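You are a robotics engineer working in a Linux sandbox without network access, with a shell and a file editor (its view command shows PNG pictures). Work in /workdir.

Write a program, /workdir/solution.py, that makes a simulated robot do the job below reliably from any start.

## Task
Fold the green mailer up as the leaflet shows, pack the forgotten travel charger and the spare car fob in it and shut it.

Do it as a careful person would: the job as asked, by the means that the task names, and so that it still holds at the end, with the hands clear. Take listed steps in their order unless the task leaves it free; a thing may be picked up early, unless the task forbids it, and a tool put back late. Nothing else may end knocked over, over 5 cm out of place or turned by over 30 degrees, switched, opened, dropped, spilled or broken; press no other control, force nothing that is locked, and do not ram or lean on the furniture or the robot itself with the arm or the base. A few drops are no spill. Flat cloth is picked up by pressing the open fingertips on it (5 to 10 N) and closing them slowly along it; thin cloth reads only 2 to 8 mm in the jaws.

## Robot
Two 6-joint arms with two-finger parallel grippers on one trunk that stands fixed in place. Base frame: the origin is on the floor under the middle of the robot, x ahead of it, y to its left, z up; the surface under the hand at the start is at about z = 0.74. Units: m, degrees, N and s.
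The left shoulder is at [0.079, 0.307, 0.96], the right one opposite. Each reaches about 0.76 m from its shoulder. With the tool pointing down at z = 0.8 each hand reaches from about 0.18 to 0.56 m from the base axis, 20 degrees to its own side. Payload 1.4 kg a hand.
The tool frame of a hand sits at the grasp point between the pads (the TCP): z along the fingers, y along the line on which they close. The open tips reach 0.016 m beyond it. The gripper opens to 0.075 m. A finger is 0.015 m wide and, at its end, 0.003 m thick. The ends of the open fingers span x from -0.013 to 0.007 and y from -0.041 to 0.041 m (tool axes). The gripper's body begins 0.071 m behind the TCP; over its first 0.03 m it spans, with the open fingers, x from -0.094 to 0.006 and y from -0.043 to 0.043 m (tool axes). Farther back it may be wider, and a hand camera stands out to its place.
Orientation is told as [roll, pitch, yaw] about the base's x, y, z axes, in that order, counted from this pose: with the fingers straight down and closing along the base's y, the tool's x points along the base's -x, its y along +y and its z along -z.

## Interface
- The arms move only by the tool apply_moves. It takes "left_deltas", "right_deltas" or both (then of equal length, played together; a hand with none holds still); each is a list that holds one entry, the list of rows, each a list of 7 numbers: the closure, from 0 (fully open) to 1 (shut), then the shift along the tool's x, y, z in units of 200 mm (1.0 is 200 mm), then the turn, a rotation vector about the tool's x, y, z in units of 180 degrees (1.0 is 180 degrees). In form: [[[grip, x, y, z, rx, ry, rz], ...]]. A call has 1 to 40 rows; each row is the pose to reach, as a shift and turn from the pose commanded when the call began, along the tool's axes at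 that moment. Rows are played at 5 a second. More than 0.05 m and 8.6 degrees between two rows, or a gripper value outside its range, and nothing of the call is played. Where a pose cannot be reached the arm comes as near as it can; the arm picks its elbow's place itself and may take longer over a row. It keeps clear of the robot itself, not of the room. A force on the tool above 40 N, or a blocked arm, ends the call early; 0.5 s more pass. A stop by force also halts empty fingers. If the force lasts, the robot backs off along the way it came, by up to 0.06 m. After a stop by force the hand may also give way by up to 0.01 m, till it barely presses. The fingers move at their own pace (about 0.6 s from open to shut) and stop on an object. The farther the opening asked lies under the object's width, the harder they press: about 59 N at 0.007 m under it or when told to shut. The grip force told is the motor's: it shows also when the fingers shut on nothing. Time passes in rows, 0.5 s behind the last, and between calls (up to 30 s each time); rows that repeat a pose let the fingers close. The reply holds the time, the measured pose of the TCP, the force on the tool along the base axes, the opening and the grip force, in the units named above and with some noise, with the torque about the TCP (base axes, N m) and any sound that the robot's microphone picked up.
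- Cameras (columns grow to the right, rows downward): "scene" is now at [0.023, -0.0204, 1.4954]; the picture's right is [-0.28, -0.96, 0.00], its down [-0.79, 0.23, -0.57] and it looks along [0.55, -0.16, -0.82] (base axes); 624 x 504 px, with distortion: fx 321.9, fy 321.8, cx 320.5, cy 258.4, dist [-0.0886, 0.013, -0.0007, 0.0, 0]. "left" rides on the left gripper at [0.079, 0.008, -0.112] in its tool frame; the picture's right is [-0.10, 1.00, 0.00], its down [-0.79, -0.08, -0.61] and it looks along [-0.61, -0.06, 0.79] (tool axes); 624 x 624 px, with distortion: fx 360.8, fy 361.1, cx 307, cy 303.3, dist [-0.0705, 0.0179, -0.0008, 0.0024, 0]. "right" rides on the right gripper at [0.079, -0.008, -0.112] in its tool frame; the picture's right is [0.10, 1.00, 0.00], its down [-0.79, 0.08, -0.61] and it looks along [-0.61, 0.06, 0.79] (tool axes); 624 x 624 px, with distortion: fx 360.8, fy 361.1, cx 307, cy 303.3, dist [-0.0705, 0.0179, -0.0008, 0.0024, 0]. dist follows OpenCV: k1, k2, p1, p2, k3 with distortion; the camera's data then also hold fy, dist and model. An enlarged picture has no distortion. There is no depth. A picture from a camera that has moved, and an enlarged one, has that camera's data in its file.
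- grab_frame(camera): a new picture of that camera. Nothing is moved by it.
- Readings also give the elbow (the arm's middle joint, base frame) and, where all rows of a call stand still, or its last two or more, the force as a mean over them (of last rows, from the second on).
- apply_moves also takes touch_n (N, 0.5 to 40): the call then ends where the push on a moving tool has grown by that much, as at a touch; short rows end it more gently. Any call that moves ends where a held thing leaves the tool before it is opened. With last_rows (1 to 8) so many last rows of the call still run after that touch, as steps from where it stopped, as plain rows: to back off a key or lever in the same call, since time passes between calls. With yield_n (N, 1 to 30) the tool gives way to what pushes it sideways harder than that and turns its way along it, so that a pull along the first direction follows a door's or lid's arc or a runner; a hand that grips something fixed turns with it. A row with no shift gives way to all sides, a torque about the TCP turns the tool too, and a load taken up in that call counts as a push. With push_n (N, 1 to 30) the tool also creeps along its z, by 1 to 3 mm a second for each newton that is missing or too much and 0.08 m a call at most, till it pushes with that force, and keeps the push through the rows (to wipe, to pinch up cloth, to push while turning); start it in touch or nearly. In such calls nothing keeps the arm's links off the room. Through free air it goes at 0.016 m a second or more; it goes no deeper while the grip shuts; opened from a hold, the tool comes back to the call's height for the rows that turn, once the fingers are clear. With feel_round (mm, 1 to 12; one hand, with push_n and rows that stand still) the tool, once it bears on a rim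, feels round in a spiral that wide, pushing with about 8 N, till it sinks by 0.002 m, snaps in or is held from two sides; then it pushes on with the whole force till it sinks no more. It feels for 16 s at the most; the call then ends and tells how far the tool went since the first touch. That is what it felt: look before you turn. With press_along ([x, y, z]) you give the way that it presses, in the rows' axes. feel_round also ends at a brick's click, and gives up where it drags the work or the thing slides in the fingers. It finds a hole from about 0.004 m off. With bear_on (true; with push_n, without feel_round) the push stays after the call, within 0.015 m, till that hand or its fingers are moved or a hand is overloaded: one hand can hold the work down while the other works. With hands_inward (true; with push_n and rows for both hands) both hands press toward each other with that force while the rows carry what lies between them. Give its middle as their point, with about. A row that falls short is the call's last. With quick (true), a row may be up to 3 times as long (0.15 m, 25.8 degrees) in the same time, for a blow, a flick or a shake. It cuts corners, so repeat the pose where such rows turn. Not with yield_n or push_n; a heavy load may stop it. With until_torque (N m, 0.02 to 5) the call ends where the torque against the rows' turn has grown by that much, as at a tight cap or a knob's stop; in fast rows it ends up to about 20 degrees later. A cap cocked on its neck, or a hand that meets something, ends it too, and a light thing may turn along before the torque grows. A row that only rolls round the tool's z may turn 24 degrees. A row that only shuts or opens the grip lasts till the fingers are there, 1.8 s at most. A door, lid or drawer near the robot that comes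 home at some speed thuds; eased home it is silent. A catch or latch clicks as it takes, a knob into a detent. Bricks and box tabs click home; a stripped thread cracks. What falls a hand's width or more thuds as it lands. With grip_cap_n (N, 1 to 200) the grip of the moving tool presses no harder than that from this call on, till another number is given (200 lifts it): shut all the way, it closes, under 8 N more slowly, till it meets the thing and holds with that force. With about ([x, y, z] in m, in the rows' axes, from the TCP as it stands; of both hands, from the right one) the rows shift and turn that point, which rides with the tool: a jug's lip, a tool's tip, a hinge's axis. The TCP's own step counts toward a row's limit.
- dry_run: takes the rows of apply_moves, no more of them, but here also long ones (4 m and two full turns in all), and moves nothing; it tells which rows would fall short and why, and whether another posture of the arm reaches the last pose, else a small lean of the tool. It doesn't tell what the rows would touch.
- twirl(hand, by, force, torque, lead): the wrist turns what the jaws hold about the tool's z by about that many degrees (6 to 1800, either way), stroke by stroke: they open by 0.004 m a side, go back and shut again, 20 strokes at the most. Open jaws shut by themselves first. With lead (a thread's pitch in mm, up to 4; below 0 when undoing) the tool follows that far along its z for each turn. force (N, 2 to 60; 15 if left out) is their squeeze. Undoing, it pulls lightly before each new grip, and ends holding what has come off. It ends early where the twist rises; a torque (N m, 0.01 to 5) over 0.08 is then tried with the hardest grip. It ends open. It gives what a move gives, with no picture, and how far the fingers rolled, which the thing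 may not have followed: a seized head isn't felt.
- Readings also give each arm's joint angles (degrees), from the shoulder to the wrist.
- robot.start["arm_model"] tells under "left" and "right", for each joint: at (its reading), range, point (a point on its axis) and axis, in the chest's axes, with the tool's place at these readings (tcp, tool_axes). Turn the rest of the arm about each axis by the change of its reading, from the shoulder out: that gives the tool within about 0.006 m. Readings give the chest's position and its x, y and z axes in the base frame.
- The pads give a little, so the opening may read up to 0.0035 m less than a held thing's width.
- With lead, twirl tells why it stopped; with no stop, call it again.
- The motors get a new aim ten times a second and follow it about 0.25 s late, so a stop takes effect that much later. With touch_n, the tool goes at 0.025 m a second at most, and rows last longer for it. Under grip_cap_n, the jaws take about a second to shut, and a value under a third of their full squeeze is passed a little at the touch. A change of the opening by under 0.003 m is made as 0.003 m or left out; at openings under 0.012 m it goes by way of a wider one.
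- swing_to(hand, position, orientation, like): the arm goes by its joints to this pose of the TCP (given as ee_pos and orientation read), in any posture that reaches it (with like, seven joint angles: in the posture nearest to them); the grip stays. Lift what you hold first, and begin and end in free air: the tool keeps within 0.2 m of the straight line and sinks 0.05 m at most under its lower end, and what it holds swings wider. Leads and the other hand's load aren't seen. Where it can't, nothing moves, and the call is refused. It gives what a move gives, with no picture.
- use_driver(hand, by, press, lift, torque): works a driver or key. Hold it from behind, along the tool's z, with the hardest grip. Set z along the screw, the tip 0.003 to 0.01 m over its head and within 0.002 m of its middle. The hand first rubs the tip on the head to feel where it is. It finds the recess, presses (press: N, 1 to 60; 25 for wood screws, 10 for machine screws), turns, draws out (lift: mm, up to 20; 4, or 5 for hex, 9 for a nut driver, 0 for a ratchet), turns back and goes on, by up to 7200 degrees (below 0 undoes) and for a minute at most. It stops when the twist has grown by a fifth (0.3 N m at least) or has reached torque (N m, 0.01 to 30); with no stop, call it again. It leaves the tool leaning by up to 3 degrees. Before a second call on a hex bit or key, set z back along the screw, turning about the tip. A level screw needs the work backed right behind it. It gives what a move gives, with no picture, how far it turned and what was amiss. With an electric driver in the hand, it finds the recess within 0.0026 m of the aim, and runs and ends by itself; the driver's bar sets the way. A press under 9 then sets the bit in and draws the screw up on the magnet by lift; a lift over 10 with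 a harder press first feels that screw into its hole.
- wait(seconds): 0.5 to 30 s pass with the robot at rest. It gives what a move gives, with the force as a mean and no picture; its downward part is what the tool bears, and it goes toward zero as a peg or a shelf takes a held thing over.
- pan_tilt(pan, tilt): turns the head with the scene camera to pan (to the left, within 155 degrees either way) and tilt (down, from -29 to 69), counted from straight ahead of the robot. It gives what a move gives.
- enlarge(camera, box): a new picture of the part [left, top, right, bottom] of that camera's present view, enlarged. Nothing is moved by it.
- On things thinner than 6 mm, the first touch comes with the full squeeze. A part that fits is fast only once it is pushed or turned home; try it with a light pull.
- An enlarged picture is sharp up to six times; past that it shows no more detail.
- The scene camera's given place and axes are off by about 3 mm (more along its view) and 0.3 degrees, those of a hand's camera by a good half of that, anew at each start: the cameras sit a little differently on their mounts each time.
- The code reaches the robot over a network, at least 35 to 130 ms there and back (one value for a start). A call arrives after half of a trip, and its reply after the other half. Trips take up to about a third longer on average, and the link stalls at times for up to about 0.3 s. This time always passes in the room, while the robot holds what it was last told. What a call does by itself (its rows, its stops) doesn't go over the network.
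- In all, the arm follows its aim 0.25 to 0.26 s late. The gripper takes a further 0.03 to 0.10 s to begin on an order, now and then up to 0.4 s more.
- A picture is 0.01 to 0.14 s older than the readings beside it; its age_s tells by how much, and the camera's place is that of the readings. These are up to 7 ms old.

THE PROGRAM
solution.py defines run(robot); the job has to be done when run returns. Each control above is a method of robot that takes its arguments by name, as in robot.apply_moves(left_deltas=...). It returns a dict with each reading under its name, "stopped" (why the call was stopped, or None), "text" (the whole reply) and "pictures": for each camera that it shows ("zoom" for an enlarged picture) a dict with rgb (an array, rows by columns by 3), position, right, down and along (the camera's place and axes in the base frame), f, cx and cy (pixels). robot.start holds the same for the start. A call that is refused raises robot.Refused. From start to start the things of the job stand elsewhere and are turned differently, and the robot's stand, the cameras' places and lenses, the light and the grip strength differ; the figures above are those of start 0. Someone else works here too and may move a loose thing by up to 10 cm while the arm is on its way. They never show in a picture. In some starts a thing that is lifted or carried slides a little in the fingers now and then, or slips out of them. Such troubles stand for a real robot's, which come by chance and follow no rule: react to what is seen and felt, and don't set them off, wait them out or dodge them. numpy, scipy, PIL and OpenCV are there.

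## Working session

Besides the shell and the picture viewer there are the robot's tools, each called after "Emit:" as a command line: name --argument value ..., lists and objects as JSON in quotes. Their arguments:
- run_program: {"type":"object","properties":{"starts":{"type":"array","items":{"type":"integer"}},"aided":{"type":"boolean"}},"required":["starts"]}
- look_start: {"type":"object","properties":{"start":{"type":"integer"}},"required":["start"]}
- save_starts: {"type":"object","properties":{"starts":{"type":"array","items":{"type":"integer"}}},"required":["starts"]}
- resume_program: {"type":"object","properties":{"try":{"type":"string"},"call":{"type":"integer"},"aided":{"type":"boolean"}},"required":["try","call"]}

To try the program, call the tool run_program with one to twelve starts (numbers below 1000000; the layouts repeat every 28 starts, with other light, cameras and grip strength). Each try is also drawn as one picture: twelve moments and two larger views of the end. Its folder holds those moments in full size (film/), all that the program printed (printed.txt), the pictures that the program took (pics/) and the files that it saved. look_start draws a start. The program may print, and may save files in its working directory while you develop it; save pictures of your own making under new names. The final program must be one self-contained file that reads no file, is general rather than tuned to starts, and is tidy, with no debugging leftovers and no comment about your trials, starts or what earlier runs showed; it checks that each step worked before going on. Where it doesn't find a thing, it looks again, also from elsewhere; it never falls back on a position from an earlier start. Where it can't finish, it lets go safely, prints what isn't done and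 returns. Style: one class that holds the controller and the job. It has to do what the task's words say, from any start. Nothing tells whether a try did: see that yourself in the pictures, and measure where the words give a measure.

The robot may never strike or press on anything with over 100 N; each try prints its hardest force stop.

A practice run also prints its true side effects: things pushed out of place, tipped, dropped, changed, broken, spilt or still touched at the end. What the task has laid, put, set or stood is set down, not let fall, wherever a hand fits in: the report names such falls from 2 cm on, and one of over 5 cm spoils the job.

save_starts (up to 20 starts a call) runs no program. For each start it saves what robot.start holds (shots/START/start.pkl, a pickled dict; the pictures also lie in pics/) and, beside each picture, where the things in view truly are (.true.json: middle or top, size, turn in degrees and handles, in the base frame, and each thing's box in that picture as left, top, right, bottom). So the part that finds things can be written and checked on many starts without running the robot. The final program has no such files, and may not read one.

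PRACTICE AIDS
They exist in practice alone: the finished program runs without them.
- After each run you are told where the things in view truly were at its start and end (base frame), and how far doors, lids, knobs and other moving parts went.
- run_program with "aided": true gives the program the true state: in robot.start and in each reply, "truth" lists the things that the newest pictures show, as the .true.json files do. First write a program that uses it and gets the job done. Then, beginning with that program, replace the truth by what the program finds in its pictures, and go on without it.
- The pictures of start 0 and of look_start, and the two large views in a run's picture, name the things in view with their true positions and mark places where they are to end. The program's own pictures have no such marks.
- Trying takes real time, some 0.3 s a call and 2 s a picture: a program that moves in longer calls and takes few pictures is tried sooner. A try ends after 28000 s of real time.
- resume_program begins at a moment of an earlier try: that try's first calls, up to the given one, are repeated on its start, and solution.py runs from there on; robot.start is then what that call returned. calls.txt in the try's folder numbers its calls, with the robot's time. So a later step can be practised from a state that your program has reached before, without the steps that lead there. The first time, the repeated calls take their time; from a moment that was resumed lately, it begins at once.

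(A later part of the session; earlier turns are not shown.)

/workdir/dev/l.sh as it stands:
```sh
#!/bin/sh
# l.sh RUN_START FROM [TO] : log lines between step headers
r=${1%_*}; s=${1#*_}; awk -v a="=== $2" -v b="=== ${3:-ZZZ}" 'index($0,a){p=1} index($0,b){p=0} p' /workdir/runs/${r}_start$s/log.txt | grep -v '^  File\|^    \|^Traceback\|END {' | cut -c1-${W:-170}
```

Emit:
run_program --starts '[6052,6048,216,197,195,171,321,167]' --aided true

```text
start 6052: the program ran to its end; ended at 216 s after 224 calls; force stops 2, the hardest at 40 N; side effects: none; picture: runs/092_start6052/film.png
truly, at the start (base frame, m): green mailer middle [0.38, -0.023, 0.741], turned -94.0 degrees; forgotten travel charger middle [0.517, 0.191, 0.75], turned -83.0 degrees; green mailer inside top [0.384, -0.023, 0.743], turned -94.0 degrees; spare car fob middle [0.415, -0.405, 0.748], turned -149.0 degrees; green mailer right wall top middle [0.37, -0.19, 0.741], turned to 0.0 degrees (shut 90.0, open 0.0); green mailer right outer wall middle [0.372, -0.153, 0.741], turned to -0.0 degrees (shut 90.0, open 0.0); green mailer right inner wall middle [0.367, -0.226, 0.741], turned to 0.0 degrees (shut 90.0, open 0.0); green mailer right front ear middle [0.283, -0.136, 0.741], turned to -0.0 degrees (shut 90.0, open 0.0); green mailer right back ear middle [0.462, -0.147, 0.741], turned to 0.0 degrees (shut 90.0, open 0.0); green mailer front wall middle [0.29, -0.017, 0.741], turned to 0.0 degrees (shut 90.0, open 0.0); green mailer back wall middle [0.471, -0.029, 0.741], turned to -0.0 degrees (shut 90.0, open 0.0); green mailer right lid wing middle [0.553, -0.144, 0.741], turned to 0.0 degrees (shut 90.0, open 0.0); green mailer lid middle [0.56,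 -0.035, 0.741], turned to -0.0 degrees (shut 90.0, open 0.0); green mailer left front ear middle [0.298, 0.101, 0.741], turned to -0.0 degrees (shut 90.0, open 0.0); green mailer left inner wall middle [0.393, 0.18, 0.741], turned to 0.0 degrees (shut 90.0, open 0.0); green mailer left outer wall middle [0.388, 0.107, 0.741], turned to -0.0 degrees (shut 90.0, open 0.0)
truly, at the end (base frame, m): green mailer middle [0.387, 0.04, 0.742], turned -178.0 degrees; forgotten travel charger middle [0.572, 0.275, 0.75], turned -5.0 degrees; green mailer inside top [0.387, 0.036, 0.743], turned -178.0 degrees; spare car fob middle [0.41, -0.475, 0.748], turned 153.0 degrees; green mailer tuck flap middle [0.397, -0.225, 0.747], turned to 11.4 degrees (shut 90.0, open 0.0); green mailer front wall middle [0.383, 0.13, 0.749], turned to 13.7 degrees (shut 90.0, open 0.0); green mailer lid middle [0.393, -0.14, 0.742], turned to -0.0 degrees (shut 90.0, open 0.0); green mailer right lid wing middle [0.284, -0.145, 0.742], turned to 0.3 degrees (shut 90.0, open 0.0); green mailer right front ear middle [0.265, 0.124, 0.749], turned to 0.1 degrees (shut 90.0, open 0.0); green mailer left front ear middle [0.502, 0.133, 0.749], turned to 0.2 degrees (shut 90.0, open 0.0); green mailer left lid wing middle [0.503, -0.136, 0.742], turned to 0.4 degrees (shut 90.0, open 0.0); green mailer back wall middle [0.39, -0.051, 0.742], turned to -0.0 degrees (shut 90.0, open 0.0); green mailer right back ear middle [0.272, -0.054, 0.742], turned to 0.3 degrees (shut 90.0, open 0.0); green mailer right outer wall middle [0.257, 0.035, 0.742], turned to 0.1 degrees (shut 90.0, open 0.0); green mailer left back ear middle [0.508, -0.045, 0.742], turned to 0.4 degrees (shut 90.0, open 0.0);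 green mailer left outer wall middle [0.516, 0.045, 0.742], turned to 0.0 degrees (shut 90.0, open 0.0)
truly, parts that move: green mailer right wall top turns from 90 (shut) to 0 (open) degrees: 0 at the start, -0.1 to 0 on the way, -0.1 at the end; green mailer right outer wall turns from 90 (shut) to 0 (open) degrees: -0 at the start, -0 to 0.3 on the way, 0.1 at the end; green mailer right inner wall turns from 90 (shut) to 0 (open) degrees: 0 at the start, 0 to 0 on the way, -0 at the end; green mailer right front ear turns from 90 (shut) to 0 (open) degrees: -0 at the start, -0 to 0.1 on the way, 0.1 at the end; green mailer right back ear turns from 90 (shut) to 0 (open) degrees: 0 at the start, 0 to 0.3 on the way, 0.3 at the end; green mailer front wall turns from 90 (shut) to 0 (open) degrees: 0 at the start, -0.1 to 35.7 on the way, 13.7 at the end; green mailer back wall turns from 90 (shut) to 0 (open) degrees: -0 at the start, -0 to -0 on the way, -0 at the end; green mailer right lid wing turns from 90 (shut) to 0 (open) degrees: 0 at the start, 0 to 0.4 on the way, 0.3 at the end
kink the front wall: a move was cut short: stopped in row 5 (left hand): the force on the tool passed its limit at 40 N (the readings are from after the stop); the commanded pose is now the measured one
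kink the front wall: a move was cut short: stopped in row 6 (left hand): the force on the tool passed its limit at 40 N (the readings are from after the stop); the commanded pose is now the measured one

start 6048: the program ran to its end; ended at 125 s after 133 calls; force stops 0; side effects: none; picture: runs/092_start6048/film.png
truly, at the start (base frame, m): green mailer middle [0.416, -0.114, 0.741], turned -106.0 degrees; forgotten travel charger middle [0.556, 0.12, 0.75], turned 128.0 degrees; green mailer inside top [0.419, -0.115, 0.743], turned -106.0 degrees; spare car fob middle [0.625, -0.394, 0.748], turned 17.0 degrees; green mailer right inner wall middle [0.36, -0.309, 0.741], turned to 0.0 degrees (shut 90.0, open 0.0); green mailer right wall top middle [0.37, -0.274, 0.741], turned to 0.0 degrees (shut 90.0, open 0.0); green mailer right outer wall middle [0.38, -0.239, 0.741], turned to -0.0 degrees (shut 90.0, open 0.0); green mailer right front ear middle [0.297, -0.203, 0.741], turned to -0.0 degrees (shut 90.0, open 0.0); green mailer left inner wall middle [0.471, 0.081, 0.741], turned to 0.0 degrees (shut 90.0, open 0.0); green mailer left front ear middle [0.362, 0.025, 0.741], turned to -0.0 degrees (shut 90.0, open 0.0); green mailer right back ear middle [0.469, -0.253, 0.741], turned to 0.0 degrees (shut 90.0, open 0.0); green mailer left wall top middle [0.461, 0.047, 0.741], turned to 0.0 degrees (shut 90.0, open 0.0)
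truly, at the end (base frame, m): green mailer middle [0.403, 0.038, 0.742], turned -180.0 degrees; forgotten travel charger middle [0.565, 0.275, 0.75], turned 176.0 degrees; green mailer inside top [0.403, 0.034, 0.743], turned -180.0 degrees; spare car fob middle [0.625, -0.394, 0.748], turned 17.0 degrees; green mailer tuck flap middle [0.404, -0.227, 0.747], turned to 11.3 degrees (shut 90.0, open 0.0); green mailer lid middle [0.404, -0.142, 0.742], turned to 0.0 degrees (shut 90.0, open 0.0); green mailer front wall middle [0.403, 0.129, 0.746], turned to 8.7 degrees (shut 90.0, open 0.0); green mailer right lid wing middle [0.294, -0.143, 0.742], turned to 0.3 degrees (shut 90.0, open 0.0); green mailer right front ear middle [0.284, 0.127, 0.746], turned to 0.1 degrees (shut 90.0, open 0.0); green mailer left lid wing middle [0.514, -0.142, 0.742], turned to 0.7 degrees (shut 90.0, open 0.0); green mailer left front ear middle [0.521, 0.128, 0.746], turned to 0.3 degrees (shut 90.0, open 0.0); green mailer back wall middle [0.404, -0.053, 0.742], turned to -0.0 degrees (shut 90.0, open 0.0); green mailer right back ear middle [0.285, -0.052, 0.742], turned to 0.3 degrees (shut 90.0, open 0.0); green mailer right outer wall middle [0.273, 0.038, 0.742], turned to 0.3 degrees (shut 90.0, open 0.0); green mailer left back ear middle [0.522, -0.051, 0.742], turned to 0.4 degrees (shut 90.0, open 0.0); green mailer right wall top middle [0.236, 0.038, 0.742], turned to -0.1 degrees (shut 90.0, open 0.0)
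truly, parts that move: green mailer right inner wall turns from 90 (shut) to 0 (open) degrees: 0 at the start, -0.1 to 0 on the way, -0.1 at the end; green mailer right wall top turns from 90 (shut) to 0 (open) degrees: 0 at the start, -0.1 to 0 on the way, -0.1 at the end; green mailer right outer wall turns from 90 (shut) to 0 (open) degrees: -0 at the start, -0.1 to 0.5 on the way, 0.3 at the end; green mailer right front ear turns from 90 (shut) to 0 (open) degrees: -0 at the start, -0 to 0.1 on the way, 0.1 at the end; green mailer left inner wall turns from 90 (shut) to 0 (open) degrees: 0 at the start, 0 to 0.1 on the way, 0 at the end; green mailer left front ear turns from 90 (shut) to 0 (open) degrees: -0 at the start, -0 to 0.3 on the way, 0.3 at the end; green mailer right back ear turns from 90 (shut) to 0 (open) degrees: 0 at the start, 0 to 0.3 on the way, 0.3 at the end; green mailer left wall top turns from 90 (shut) to 0 (open) degrees: 0 at the start, 0 to 0.1 on the way, -0 at the end

start 216: the program ran to its end; ended at 202 s after 194 calls; force stops 1, the hardest at 40 N; side effects: none; picture: runs/092_start216/film.png
truly, at the start (base frame, m): green mailer middle [0.491, -0.108, 0.741], turned -115.0 degrees; forgotten travel charger middle [0.435, 0.179, 0.75], turned -70.0 degrees; green mailer inside top [0.494, -0.11, 0.743], turned -115.0 degrees; spare car fob middle [0.652, -0.384, 0.748], turned -28.0 degrees; green mailer right inner wall middle [0.406, -0.293, 0.741], turned to 0.0 degrees (shut 90.0, open 0.0); green mailer right wall top middle [0.421, -0.26, 0.741], turned to 0.0 degrees (shut 90.0, open 0.0)
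truly, at the end (base frame, m): green mailer middle [0.422, 0.022, 0.742], turned 179.0 degrees; forgotten travel charger middle [0.599, 0.273, 0.75], turned -4.0 degrees; green mailer inside top [0.422, 0.018, 0.743], turned 179.0 degrees; spare car fob middle [0.652, -0.384, 0.748], turned -28.0 degrees; green mailer tuck flap middle [0.418, -0.243, 0.75], turned to 15.4 degrees (shut 90.0, open 0.0); green mailer lid middle [0.419, -0.158, 0.742], turned to 0.0 degrees (shut 90.0, open 0.0); green mailer right lid wing middle [0.309, -0.157, 0.742], turned to 0.2 degrees (shut 90.0, open 0.0); green mailer front wall middle [0.423, 0.112, 0.749], turned to 12.2 degrees (shut 90.0, open 0.0); green mailer right front ear middle [0.305, 0.113, 0.748], turned to 0.1 degrees (shut 90.0, open 0.0); green mailer left lid wing middle [0.529, -0.16, 0.742], turned to 0.4 degrees (shut 90.0, open 0.0); green mailer back wall middle [0.42, -0.069, 0.742], turned to -0.0 degrees (shut 90.0, open 0.0); green mailer right back ear middle [0.302, -0.066, 0.742], turned to 0.2 degrees (shut 90.0, open 0.0); green mailer left front ear middle [0.542, 0.109, 0.748], turned to 0.4 degrees (shut 90.0, open 0.0); green mailer left back ear middle [0.539, -0.069, 0.742], turned to 0.4 degrees (shut 90.0, open 0.0); green mailer right outer wall middle [0.292, 0.024, 0.741], turned to -0.5 degrees (shut 90.0, open 0.0); green mailer right wall top middle [0.255, 0.025, 0.741], turned to -0.0 degrees (shut 90.0, open 0.0)
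truly, parts that move: green mailer right inner wall turns from 90 (shut) to 0 (open) degrees: 0 at the start, 0 to 0 on the way, 0 at the end; green mailer right wall top turns from 90 (shut) to 0 (open) degrees: 0 at the start, 0 to 0 on the way, -0 at the end; green mailer right outer wall turns from 90 (shut) to 0 (open) degrees: -0 at the start, -0.7 to -0 on the way, -0.5 at the end; green mailer right front ear turns from 90 (shut) to 0 (open) degrees: -0 at the start, -0 to 0.1 on the way, 0.1 at the end; green mailer right back ear turns from 90 (shut) to 0 (open) degrees: 0 at the start, 0 to 0.2 on the way, 0.2 at the end; green mailer right lid wing turns from 90 (shut) to 0 (open) degrees: 0 at the start, 0 to 0.2 on the way, 0.2 at the end; green mailer left front ear turns from 90 (shut) to 0 (open) degrees: -0 at the start, -0 to 0.4 on the way, 0.4 at the end; green mailer front wall turns from 90 (shut) to 0 (open) degrees: 0 at the start, 0 to 33.4 on the way, 12.2 at the end
kink the front wall: a move was cut short: stopped in row 1 (left hand): the force on the tool passed its limit at 40 N (the readings are from after the stop); the commanded pose is now the measured one

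start 197: the program ran to its end; ended at 146 s after 158 calls; force stops 0; side effects: none; picture: runs/092_start197/film.png
truly, at the start (base frame, m): green mailer middle [0.464, -0.056, 0.741], turned -115.0 degrees; forgotten travel charger middle [0.629, 0.214, 0.75], turned 74.0 degrees; green mailer inside top [0.468, -0.058, 0.743], turned -115.0 degrees; spare car fob middle [0.567, -0.364, 0.748], turned -41.0 degrees; green mailer right front ear middle [0.332, -0.125, 0.741], turned to -0.0 degrees (shut 90.0, open 0.0); green mailer right outer wall middle [0.408, -0.174, 0.741], turned to -0.0 degrees (shut 90.0, open 0.0); green mailer right wall top middle [0.393, -0.207, 0.741], turned to 0.0 degrees (shut 90.0, open 0.0); green mailer right inner wall middle [0.377, -0.24, 0.741], turned to 0.0 degrees (shut 90.0, open 0.0); green mailer right back ear middle [0.494, -0.202, 0.741], turned to 0.0 degrees (shut 90.0, open 0.0); green mailer front wall middle [0.382, -0.017, 0.741], turned to 0.0 degrees (shut 90.0, open 0.0); green mailer back wall middle [0.547, -0.096, 0.741], turned to -0.0 degrees (shut 90.0, open 0.0); green mailer right lid wing middle [0.58, -0.233, 0.741], turned to 0.0 degrees (shut 90.0, open 0.0); green mailer left front ear middle [0.434, 0.089, 0.741], turned to -0.0 degrees (shut 90.0, open 0.0); green mailer lid middle [0.627, -0.134, 0.741], turned to -0.0 degrees (shut 90.0, open 0.0); green mailer left outer wall middle [0.52, 0.061, 0.741], turned to -0.0 degrees (shut 90.0, open 0.0); green mailer left back ear middle [0.596, 0.012, 0.741], turned to 0.0 degrees (shut 90.0, open 0.0)
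truly, at the end (base frame, m): green mailer middle [0.42, 0.042, 0.742], turned 179.0 degrees; forgotten travel charger middle [0.602, 0.259, 0.75], turned 85.0 degrees; green mailer inside top [0.42, 0.038, 0.743], turned 179.0 degrees; spare car fob middle [0.598, -0.36, 0.748], turned -7.0 degrees; green mailer tuck flap middle [0.418, -0.223, 0.748], turned to 11.8 degrees (shut 90.0, open 0.0); green mailer front wall middle [0.421, 0.132, 0.748], turned to 11.0 degrees (shut 90.0, open 0.0); green mailer lid middle [0.418, -0.138, 0.742], turned to 0.0 degrees (shut 90.0, open 0.0); green mailer right front ear middle [0.302, 0.132, 0.748], turned to 0.1 degrees (shut 90.0, open 0.0); green mailer right lid wing middle [0.308, -0.137, 0.742], turned to 0.1 degrees (shut 90.0, open 0.0); green mailer left lid wing middle [0.528, -0.139, 0.742], turned to 0.5 degrees (shut 90.0, open 0.0); green mailer left front ear middle [0.539, 0.13, 0.748], turned to 0.4 degrees (shut 90.0, open 0.0); green mailer back wall middle [0.419, -0.049, 0.742], turned to -0.0 degrees (shut 90.0, open 0.0); green mailer right back ear middle [0.301, -0.046, 0.742], turned to 0.2 degrees (shut 90.0, open 0.0); green mailer right outer wall middle [0.29, 0.043, 0.741], turned to -0.7 degrees (shut 90.0, open 0.0); green mailer right wall top middle [0.253, 0.044, 0.741], turned to -0.0 degrees (shut 90.0, open 0.0); green mailer right inner wall middle [0.217, 0.044, 0.74], turned to 0.0 degrees (shut 90.0, open 0.0)
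truly, parts that move: green mailer right front ear turns from 90 (shut) to 0 (open) degrees: -0 at the start, -0 to 0.1 on the way, 0.1 at the end; green mailer right outer wall turns from 90 (shut) to 0 (open) degrees: -0 at the start, -0.7 to -0 on the way, -0.7 at the end; green mailer right wall top turns from 90 (shut) to 0 (open) degrees: 0 at the start, 0 to 0 on the way, -0 at the end; green mailer right inner wall turns from 90 (shut) to 0 (open) degrees: 0 at the start, 0 to 0 on the way, 0 at the end; green mailer right back ear turns from 90 (shut) to 0 (open) degrees: 0 at the start, 0 to 0.2 on the way, 0.2 at the end; green mailer front wall turns from 90 (shut) to 0 (open) degrees: 0 at the start, 0 to 31.2 on the way, 11 at the end; green mailer back wall turns from 90 (shut) to 0 (open) degrees: -0 at the start, -0 to -0 on the way, -0 at the end; green mailer right lid wing turns from 90 (shut) to 0 (open) degrees: 0 at the start, 0 to 0.2 on the way, 0.1 at the end

start 195: the program ran to its end; ended at 136 s after 149 calls; force stops 0; side effects: none; picture: runs/092_start195/film.png
truly, at the start (base frame, m): green mailer middle [0.369, -0.017, 0.741], turned -59.0 degrees; forgotten travel charger middle [0.37, 0.347, 0.75], turned 166.0 degrees; green mailer inside top [0.373, -0.015, 0.743], turned -59.0 degrees; spare car fob middle [0.57, -0.353, 0.748], turned -112.0 degrees; green mailer left wall top middle [0.284, 0.126, 0.741], turned to 0.0 degrees (shut 90.0, open 0.0); green mailer left outer wall middle [0.303, 0.095, 0.741], turned to -0.0 degrees (shut 90.0, open 0.0); green mailer left front ear middle [0.232, 0.039, 0.741], turned to -0.0 degrees (shut 90.0, open 0.0); green mailer left inner wall middle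 [0.265, 0.157, 0.741], turned to 0.0 degrees (shut 90.0, open 0.0); green mailer left back ear middle [0.385, 0.131, 0.741], turned to 0.0 degrees (shut 90.0, open 0.0); green mailer front wall middle [0.292, -0.064, 0.741], turned to 0.0 degrees (shut 90.0, open 0.0); green mailer back wall middle [0.448, 0.03, 0.741], turned to -0.0 degrees (shut 90.0, open 0.0); green mailer left lid wing middle [0.468, 0.17, 0.741], turned to 0.0 degrees (shut 90.0, open 0.0); green mailer lid middle [0.524, 0.076, 0.741], turned to -0.0 degrees (shut 90.0, open 0.0); green mailer right front ear middle [0.354, -0.165, 0.741], turned to -0.0 degrees (shut 90.0, open 0.0); green mailer right outer wall middle [0.436, -0.128, 0.741], turned to -0.0 degrees (shut 90.0, open 0.0); green mailer right back ear middle [0.507, -0.072, 0.741], turned to 0.0 degrees (shut 90.0, open 0.0)
truly, at the end (base frame, m): green mailer middle [0.393, -0.042, 0.742], turned -4.0 degrees; forgotten travel charger middle [0.373, 0.481, 0.75], turned -149.0 degrees; green mailer inside top [0.393, -0.038, 0.743], turned -4.0 degrees; spare car fob middle [0.57, -0.353, 0.748], turned -112.0 degrees; green mailer tuck flap middle [0.409, 0.223, 0.748], turned to 11.7 degrees (shut 90.0, open 0.0); green mailer front wall middle [0.387, -0.132, 0.748], turned to 10.6 degrees (shut 90.0, open 0.0); green mailer lid middle [0.404, 0.138, 0.741], turned to 0.0 degrees (shut 90.0, open 0.0); green mailer left lid wing middle [0.294, 0.145, 0.742], turned to 0.2 degrees (shut 90.0, open 0.0); green mailer left front ear middle [0.269, -0.123, 0.747], turned to 0.1 degrees (shut 90.0, open 0.0); green mailer right front ear middle [0.506, -0.138, 0.747], turned to 0.2 degrees (shut 90.0, open 0.0); green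 mailer right lid wing middle [0.514, 0.132, 0.742], turned to 0.5 degrees (shut 90.0, open 0.0); green mailer back wall middle [0.398, 0.049, 0.742], turned to -0.0 degrees (shut 90.0, open 0.0); green mailer left back ear middle [0.28, 0.055, 0.742], turned to 0.3 degrees (shut 90.0, open 0.0); green mailer left outer wall middle [0.263, -0.034, 0.742], turned to 0.1 degrees (shut 90.0, open 0.0); green mailer right outer wall middle [0.522, -0.05, 0.742], turned to 0.1 degrees (shut 90.0, open 0.0); green mailer right back ear middle [0.517, 0.04, 0.742], turned to 0.2 degrees (shut 90.0, open 0.0)
truly, parts that move: green mailer left wall top turns from 90 (shut) to 0 (open) degrees: 0 at the start, 0 to 0 on the way, -0 at the end; green mailer left outer wall turns from 90 (shut) to 0 (open) degrees: -0 at the start, -0 to 0.1 on the way, 0.1 at the end; green mailer left front ear turns from 90 (shut) to 0 (open) degrees: -0 at the start, -0 to 0.1 on the way, 0.1 at the end; green mailer left inner wall turns from 90 (shut) to 0 (open) degrees: 0 at the start, 0 to 0 on the way, -0 at the end; green mailer left back ear turns from 90 (shut) to 0 (open) degrees: 0 at the start, 0 to 0.3 on the way, 0.3 at the end; green mailer front wall turns from 90 (shut) to 0 (open) degrees: 0 at the start, 0 to 31.1 on the way, 10.6 at the end; green mailer back wall turns from 90 (shut) to 0 (open) degrees: -0 at the start, -0.1 to -0 on the way, -0 at the end; green mailer left lid wing turns from 90 (shut) to 0 (open) degrees: 0 at the start, 0 to 0.2 on the way, 0.2 at the end

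start 171: the program ran to its end; ended at 170 s after 175 calls; force stops 0; side effects: none; picture: runs/092_start171/film.png
truly, at the start (base frame, m): green mailer middle [0.445, -0.028, 0.741], turned -143.0 degrees; forgotten travel charger middle [0.351, 0.211, 0.75], turned -21.0 degrees; green mailer inside top [0.447, -0.031, 0.743], turned -143.0 degrees; spare car fob middle [0.343, -0.315, 0.748], turned -114.0 degrees; green mailer right back ear middle [0.404, -0.171, 0.741], turned to 0.0 degrees (shut 90.0, open 0.0); green mailer right lid wing middle [0.466, -0.238, 0.741], turned to 0.0 degrees (shut 90.0, open 0.0); green mailer right inner wall middle [0.283, -0.15, 0.741], turned to 0.0 degrees (shut 90.0, open 0.0); green mailer right wall top middle [0.312, -0.128, 0.741], turned to 0.0 degrees (shut 90.0, open 0.0); green mailer right outer wall middle [0.341, -0.106, 0.741], turned to -0.0 degrees (shut 90.0, open 0.0); green mailer right front ear middle [0.296, -0.027, 0.741], turned to -0.0 degrees (shut 90.0, open 0.0); green mailer back wall middle [0.5, -0.101, 0.741], turned to -0.0 degrees (shut 90.0, open 0.0); green mailer front wall middle [0.39, 0.045, 0.741], turned to 0.0 degrees (shut 90.0, open 0.0); green mailer lid middle [0.553, -0.172, 0.741], turned to -0.0 degrees (shut 90.0, open 0.0); green mailer tuck flap middle [0.605, -0.241, 0.741], turned to -0.0 degrees (shut 90.0, open 0.0); green mailer left front ear middle [0.486, 0.115, 0.741], turned to -0.0 degrees (shut 90.0, open 0.0); green mailer left lid wing middle [0.641, -0.106, 0.741], turned to 0.0 degrees (shut 90.0, open 0.0)
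truly, at the end (base frame, m): green mailer middle [0.4, 0.037, 0.742], turned -179.0 degrees; forgotten travel charger middle [0.565, 0.271, 0.75], turned -4.0 degrees; green mailer inside top [0.401, 0.033, 0.743], turned -179.0 degrees; spare car fob middle [0.37, -0.483, 0.748], turned 149.0 degrees; green mailer tuck flap middle [0.407, -0.228, 0.749], turned to 13.8 degrees (shut 90.0, open 0.0); green mailer lid middle [0.405, -0.144, 0.742], turned to 0.0 degrees (shut 90.0, open 0.0); green mailer front wall middle [0.398, 0.127, 0.747], turned to 10.3 degrees (shut 90.0, open 0.0); green mailer right lid wing middle [0.295, -0.146, 0.742], turned to 0.1 degrees (shut 90.0, open 0.0); green mailer right front ear middle [0.28, 0.123, 0.747], turned to 0.1 degrees (shut 90.0, open 0.0); green mailer left lid wing middle [0.515, -0.141, 0.742], turned to 0.4 degrees (shut 90.0, open 0.0); green mailer left front ear middle [0.517, 0.129, 0.747], turned to 0.2 degrees (shut 90.0, open 0.0); green mailer back wall middle [0.403, -0.054, 0.742], turned to -0.0 degrees (shut 90.0, open 0.0); green mailer right back ear middle [0.284, -0.056, 0.742], turned to 0.2 degrees (shut 90.0, open 0.0); green mailer right outer wall middle [0.271, 0.034, 0.742], turned to 0.2 degrees (shut 90.0, open 0.0); green mailer left back ear middle [0.521, -0.05, 0.742], turned to 0.6 degrees (shut 90.0, open 0.0); green mailer right wall top middle [0.234, 0.033, 0.742], turned to -0.0 degrees (shut 90.0, open 0.0)
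truly, parts that move: green mailer right back ear turns from 90 (shut) to 0 (open) degrees: 0 at the start, 0 to 0.2 on the way, 0.2 at the end; green mailer right lid wing turns from 90 (shut) to 0 (open) degrees: 0 at the start, 0 to 0.1 on the way, 0.1 at the end; green mailer right inner wall turns from 90 (shut) to 0 (open) degrees: 0 at the start, 0 to 0 on the way, -0 at the end; green mailer right wall top turns from 90 (shut) to 0 (open) degrees: 0 at the start, 0 to 0 on the way, -0 at the end; green mailer right outer wall turns from 90 (shut) to 0 (open) degrees: -0 at the start, -0 to 0.4 on the way, 0.2 at the end; green mailer right front ear turns from 90 (shut) to 0 (open) degrees: -0 at the start, -0 to 0.1 on the way, 0.1 at the end; green mailer back wall turns from 90 (shut) to 0 (open) degrees: -0 at the start, -0 to -0 on the way, -0 at the end; green mailer front wall turns from 90 (shut) to 0 (open) degrees: 0 at the start, 0 to 30.9 on the way, 10.3 at the end

start 321: the program ran to its end; ended at 111 s after 125 calls; force stops 0; side effects: none; picture: runs/092_start321/film.png
truly, at the start (base frame, m): green mailer middle [0.448, 0.016, 0.741], turned -12.0 degrees; forgotten travel charger middle [0.268, 0.414, 0.75], turned -12.0 degrees; green mailer inside top [0.449, 0.02, 0.743], turned -12.0 degrees; spare car fob middle [0.528, -0.344, 0.748], turned -66.0 degrees; green mailer left lid wing middle [0.377, 0.215, 0.741], turned to 0.0 degrees (shut 90.0, open 0.0); green mailer left back ear middle [0.35, 0.128, 0.741], turned to 0.0 degrees (shut 90.0, open 0.0); green mailer lid middle [0.484, 0.193, 0.741], turned to -0.0 degrees (shut 90.0, open 0.0); green mailer front wall middle [0.43, -0.073,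 0.741], turned to 0.0 degrees (shut 90.0, open 0.0); green mailer left front ear middle [0.314, -0.048, 0.741], turned to -0.0 degrees (shut 90.0, open 0.0); green mailer back wall middle [0.466, 0.106, 0.741], turned to -0.0 degrees (shut 90.0, open 0.0); green mailer tuck flap middle [0.502, 0.277, 0.741], turned to -0.0 degrees (shut 90.0, open 0.0); green mailer left outer wall middle [0.321, 0.043, 0.741], turned to -0.0 degrees (shut 90.0, open 0.0); green mailer left wall top middle [0.284, 0.05, 0.741], turned to 0.0 degrees (shut 90.0, open 0.0); green mailer left inner wall middle [0.249, 0.057, 0.741], turned to 0.0 degrees (shut 90.0, open 0.0); green mailer right front ear middle [0.546, -0.096, 0.741], turned to -0.0 degrees (shut 90.0, open 0.0); green mailer right lid wing middle [0.592, 0.171, 0.741], turned to 0.0 degrees (shut 90.0, open 0.0)
truly, at the end (base frame, m): green mailer middle [0.406, -0.038, 0.742], turned -1.0 degrees; forgotten travel charger middle [0.268, 0.414, 0.75], turned -12.0 degrees; green mailer inside top [0.406, -0.034, 0.743], turned -1.0 degrees; spare car fob middle [0.578, -0.34, 0.748], turned -4.0 degrees; green mailer tuck flap middle [0.409, 0.228, 0.747], turned to 11.1 degrees (shut 90.0, open 0.0); green mailer lid middle [0.408, 0.143, 0.742], turned to 0.0 degrees (shut 90.0, open 0.0); green mailer front wall middle [0.404, -0.128, 0.747], turned to 10.3 degrees (shut 90.0, open 0.0); green mailer left lid wing middle [0.298, 0.144, 0.742], turned to 0.1 degrees (shut 90.0, open 0.0); green mailer left front ear middle [0.286, -0.125, 0.747], turned to 0.0 degrees (shut 90.0, open 0.0); green mailer right lid wing middle [0.518, 0.141, 0.742], turned to 0.4 degrees (shut 90.0, open 0.0); green mailer right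 front ear middle [0.523, -0.128, 0.747], turned to 0.4 degrees (shut 90.0, open 0.0); green mailer back wall middle [0.407, 0.053, 0.742], turned to -0.0 degrees (shut 90.0, open 0.0); green mailer left back ear middle [0.288, 0.054, 0.742], turned to 0.1 degrees (shut 90.0, open 0.0); green mailer left outer wall middle [0.276, -0.036, 0.742], turned to 0.0 degrees (shut 90.0, open 0.0); green mailer right back ear middle [0.525, 0.05, 0.742], turned to 0.4 degrees (shut 90.0, open 0.0); green mailer left wall top middle [0.239, -0.035, 0.742], turned to 0.0 degrees (shut 90.0, open 0.0)
truly, parts that move: green mailer left lid wing turns from 90 (shut) to 0 (open) degrees: 0 at the start, 0 to 0.1 on the way, 0.1 at the end; green mailer left back ear turns from 90 (shut) to 0 (open) degrees: 0 at the start, 0 to 0.1 on the way, 0.1 at the end; green mailer lid turns from 90 (shut) to 0 (open) degrees: -0 at the start, -0 to -0 on the way, 0 at the end; green mailer front wall turns from 90 (shut) to 0 (open) degrees: 0 at the start, 0 to 30.8 on the way, 10.3 at the end; green mailer left front ear turns from 90 (shut) to 0 (open) degrees: -0 at the start, -0 to -0 on the way, 0 at the end; green mailer back wall turns from 90 (shut) to 0 (open) degrees: -0 at the start, -0 to -0 on the way, -0 at the end; green mailer tuck flap turns from 90 (shut) to 0 (open) degrees: -0 at the start, -0 to 32.2 on the way, 11.1 at the end; green mailer left outer wall turns from 90 (shut) to 0 (open) degrees: -0 at the start, -0 to -0 on the way, 0 at the end

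start 167: the program ran to its end; ended at 129 s after 141 calls; force stops 0; side effects: none; picture: runs/092_start167/film.png
truly, at the start (base frame, m): green mailer middle [0.369, -0.017, 0.741], turned -59.0 degrees; forgotten travel charger middle [0.37, 0.347, 0.75], turned 166.0 degrees; green mailer inside top [0.373, -0.015, 0.743], turned -59.0 degrees; spare car fob middle [0.57, -0.353, 0.748], turned -112.0 degrees; green mailer left outer wall middle [0.303, 0.095, 0.741], turned to -0.0 degrees (shut 90.0, open 0.0); green mailer left wall top middle [0.284, 0.126, 0.741], turned to 0.0 degrees (shut 90.0, open 0.0); green mailer left inner wall middle [0.265, 0.157, 0.741], turned to 0.0 degrees (shut 90.0, open 0.0); green mailer left back ear middle [0.385, 0.131, 0.741], turned to 0.0 degrees (shut 90.0, open 0.0); green mailer left front ear middle [0.232, 0.039, 0.741], turned to -0.0 degrees (shut 90.0, open 0.0); green mailer back wall middle [0.448, 0.03, 0.741], turned to -0.0 degrees (shut 90.0, open 0.0); green mailer left lid wing middle [0.468, 0.17, 0.741], turned to 0.0 degrees (shut 90.0, open 0.0); green mailer front wall middle [0.292, -0.064, 0.741], turned to 0.0 degrees (shut 90.0, open 0.0); green mailer lid middle [0.524, 0.076, 0.741], turned to -0.0 degrees (shut 90.0, open 0.0); green mailer right back ear middle [0.507, -0.072, 0.741], turned to 0.0 degrees (shut 90.0, open 0.0); green mailer right outer wall middle [0.436, -0.128, 0.741], turned to -0.0 degrees (shut 90.0, open 0.0); green mailer right front ear middle [0.354, -0.165, 0.741], turned to -0.0 degrees (shut 90.0, open 0.0)
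truly, at the end (base frame, m): green mailer middle [0.401, -0.031, 0.742], turned -2.0 degrees; forgotten travel charger middle [0.375, 0.485, 0.75], turned -149.0 degrees; green mailer inside top [0.401, -0.027, 0.743], turned -2.0 degrees; spare car fob middle [0.57, -0.353, 0.748], turned -112.0 degrees; green mailer tuck flap middle [0.409, 0.234, 0.747], turned to 11.3 degrees (shut 90.0, open 0.0); green mailer lid middle [0.406, 0.149, 0.742], turned to -0.0 degrees (shut 90.0, open 0.0); green mailer front wall middle [0.398, -0.121, 0.748], turned to 10.7 degrees (shut 90.0, open 0.0); green mailer left lid wing middle [0.297, 0.152, 0.742], turned to 0.3 degrees (shut 90.0, open 0.0); green mailer left front ear middle [0.28, -0.117, 0.748], turned to 0.1 degrees (shut 90.0, open 0.0); green mailer right lid wing middle [0.516, 0.146, 0.742], turned to 0.5 degrees (shut 90.0, open 0.0); green mailer right front ear middle [0.517, -0.124, 0.748], turned to 0.3 degrees (shut 90.0, open 0.0); green mailer back wall middle [0.404, 0.06, 0.742], turned to -0.0 degrees (shut 90.0, open 0.0); green mailer left back ear middle [0.285, 0.062, 0.742], turned to 0.3 degrees (shut 90.0, open 0.0); green mailer left outer wall middle [0.271, -0.027, 0.742], turned to 0.0 degrees (shut 90.0, open 0.0); green mailer right back ear middle [0.522, 0.055, 0.742], turned to 0.6 degrees (shut 90.0, open 0.0); green mailer right outer wall middle [0.531, -0.035, 0.742], turned to 0.3 degrees (shut 90.0, open 0.0)
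truly, parts that move: green mailer left outer wall turns from 90 (shut) to 0 (open) degrees: -0 at the start, -0 to 0.1 on the way, 0 at the end; green mailer left wall top turns from 90 (shut) to 0 (open) degrees: 0 at the start, -0.1 to 0 on the way, -0.1 at the end; green mailer left inner wall turns from 90 (shut) to 0 (open) degrees: 0 at the start, 0 to 0 on the way, -0 at the end; green mailer left back ear turns from 90 (shut) to 0 (open) degrees: 0 at the start, 0 to 0.3 on the way, 0.3 at the end; green mailer left front ear turns from 90 (shut) to 0 (open) degrees: -0 at the start, -0 to 0.1 on the way, 0.1 at the end; green mailer back wall turns from 90 (shut) to 0 (open) degrees: -0 at the start, -0 to -0 on the way, -0 at the end; green mailer left lid wing turns from 90 (shut) to 0 (open) degrees: 0 at the start, 0 to 0.3 on the way, 0.3 at the end; green mailer front wall turns from 90 (shut) to 0 (open) degrees: 0 at the start, 0 to 30.7 on the way, 10.7 at the end
```

```bash
cd /workdir; cp tmp/fallback_083.py solution.py; python3 tmp/p1.py | grep "^092" | sed 's/edge //; s/sx.*//' | cut -c1-150; W=170 dev/l.sh 092_6052 "kink the front" "kink the tuck" | grep -v "SETTLE\|would fall\|RuntimeError" | head -48
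```

```text
092 167  F r 1 dz  -1.6 [-2,1,1] pin [4,-2,-6] [1,3,27] grip [5,-2,-6] w 73.1 roll w 70.2 ['31', '11']  
092 167  T l 1 dz  -0.5 [0,1,1] pin [5,0,-4] [0,-3,27] grip [6,-2,-4] w 70.6 roll w 66.7 ['32', '11']  
092 171  F l 1 dz  0.5 [-3,1,0] pin [6,-1,-5] [0,-2,27] grip [6,-1,-5] w 73.2 roll w 69.1 ['31', '10']  
092 171  T r 1 dz  1.2 [-1,-1,0] pin [4,-2,-4] [0,1,28] grip [5,-3,-5] w 73.2 roll w 58.6 ['4']  
092 171  T r 2 dz  0.3 [-2,-1,1] pin [4,-2,-4] [0,3,28] grip [5,-2,-4] w 71.9 roll w 69.4 ['36', '14']  
092 195  F r 1 dz  1.0 [-1,0,1] pin [5,-2,-5] [0,2,27] grip [5,-3,-5] w 72.1 roll w 69.3 ['31', '11']  
092 195  T l 1 dz  -0.4 [-2,0,0] pin [5,-1,-4] [0,-2,29] grip [5,-1,-4] w 73.5 roll w 69.3 ['32', '12']  
092 197  F l 1 dz  -1.0 [-2,-1,1] pin [5,-2,-5] [0,-1,28] grip [6,-3,-5] w 71.6 roll w 68.9 ['31', '11']  
092 197  T r 1 dz  -0.1 [-1,0,0] pin [4,-1,-4] [0,1,28] grip [5,-1,-4] w 72.5 roll w 70.0 ['33', '12']  
092 216  F l 1 dz  -0.1 [3,0,1] pin [5,-4,-5] [0,-2,27] grip [1,-4,1] w 71.6 roll w  [] STOP 
092 216  F l 2 dz  -0.5 [-2,-1,1] pin [5,-4,-6] [0,-2,28] grip [5,-4,-6] w 72.6 roll w 69.3 ['33', '12']  
092 216  T r 1 dz  -1.2 [-1,0,0] pin [5,-1,-3] [1,1,28] grip [5,-3,-3] w 73.3 roll w 40.6 ['3']  
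092 216  T r 2 dz  0.2 [1,-2,0] pin [4,-3,-3] [0,2,29] grip [5,-3,-3] w 71.3 roll w 45.2 ['5']  
092 216  T r 3 dz  -0.3 [-2,2,1] pin [5,-2,-4] [0,2,29] grip [5,-2,-4] w 72.9 roll w 70.0 ['39', '15']  
092 321  F r 1 dz  1.3 [-3,2,1] pin [5,-1,-6] [-1,1,27] grip [5,-2,-6] w 73.8 roll w 69.7 ['31', '10']  
092 321  T l 1 dz  0.2 [2,0,0] pin [4,-2,-4] [0,-3,28] grip [4,-1,-4] w 72.5 roll w 69.7 ['32', '11']  
092 6048 F l 1 dz  -2.1 [-3,1,1] pin [4,-2,-6] [1,-2,26] grip [5,-3,-7] w 70.8 roll w 51.0 ['9']  
092 6048 T r 1 dz  -0.3 [-2,-1,0] pin [4,-2,-4] [0,3,27] grip [5,-3,-4] w 71.7 roll w 67.5 ['32', '11']  
092 6052 F l 1 dz  1.9 [-2,3,1] pin [3,-2,-8] [2,-4,25] grip [4,-3,-8] w 72.8 roll w 64.2 [] STOP 
092 6052 F l 2 dz  0.2 [-2,1,0] pin [3,-2,-7] [-1,-3,25] grip [4,-2,-7] w 72.8 roll w 65.8 [] STOP 
092 6052 F l 3 dz  0.7 [-2,0,1] pin [3,-2,-7] [-1,-2,25] grip [5,-3,-7] w 69.9 roll w 66.8 ['36', '14']  
092 6052 T r 1 dz  2.0 [-3,-1,-1] pin [4,-2,-5] [0,3,28] grip [5,-3,-5] w 71.5 roll w 67.9 ['32', '11']  
[132 t111] === kink the front wall (wall 243)
[134 t114]  l[131,0,30] e[1,1,2] F[-1,0,0] | 
[136 t115]  l[131,0,0] e[2,1,-2] F[-3,0,1] | 
[136 t115]   table dz 1.9
[138 t117]  l[115,0,0] e[-2,3,1] F[0,-1,0] |  y31
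[140 t119]  l[36,0,3] e[3,-2,-8] F[2,-4,25] | 
[142 t124]  l[36,0,3] e[4,-3,-8] F[2,-4,24] w72.8 | 
[144 t126]   !! stopped in row 5 (left hand): the force on the tool passed its limit at 40 N (the readings are from after the stop); the commanded pose is now the measure
[144 t126]  l[38,0,3] e[-6,-3,-1] F[2,-1,3] w64.2 | 
[144 t126] WITHDRAW
[161 t142] LOOK(0.7s) x389(+3.5) y39(-2.1) yaw-177(-0.3) F-5(-5) LBE-3(-4)
[163 t146]  l[131,0,30] e[0,0,1] F[-2,1,0] |  y41
[165 t147]  l[131,0,0] e[0,0,0] F[-2,0,1] | 
[165 t147]   table dz 0.2
[167 t149]  l[115,0,0] e[-2,1,0] F[-1,2,1] |  y30
[169 t151]  l[36,0,3] e[3,-2,-7] F[-1,-3,25] | 
[171 t156]  l[36,0,3] e[4,-2,-7] F[0,-3,25] w72.8 | 
[173 t158]   !! stopped in row 6 (left hand): the force on the tool passed its limit at 40 N (the readings are from after the stop); the commanded pose is now the measure
[173 t158]  l[38,0,3] e[-3,-3,-1] F[2,-1,2] w65.8 | 
[173 t158] WITHDRAW
[190 t174] LOOK(0.6s) x388(+3.3) y39(-1.5) yaw-177(-0.0) F-4(-5) LBE-3(-4)
[192 t177]  l[131,0,30] e[0,0,1] F[-2,0,1] |  y41
[194 t179]  l[131,0,0] e[0,1,-1] F[1,0,4] | 
[194 t179]   table dz 0.7
[196 t180]  l[115,0,0] e[-2,0,1] F[-1,0,0] |  y37
[198 t182]  l[36,0,3] e[3,-2,-7] F[-1,-2,25] |  x387
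[200 t188]  l[36,0,3] e[5,-3,-7] F[1,-2,25] w69.9 | 
[202 t191]  l[41,0,3] e[-4,1,-6] F[0,2,25] w66.8 |  F36
[204 t194]  l[45,0,23] e[1,-1,-2] F[2,-3,-2] |  F14
[206 t196]  l[270,375,175] e[0,1,0] F[1,1,0] | 
[207 t196] LOOK(0.7s) x390(+2.8) y35(-2.7) yaw-178(+0.3) F17(+4) LFE-4(-4)
```

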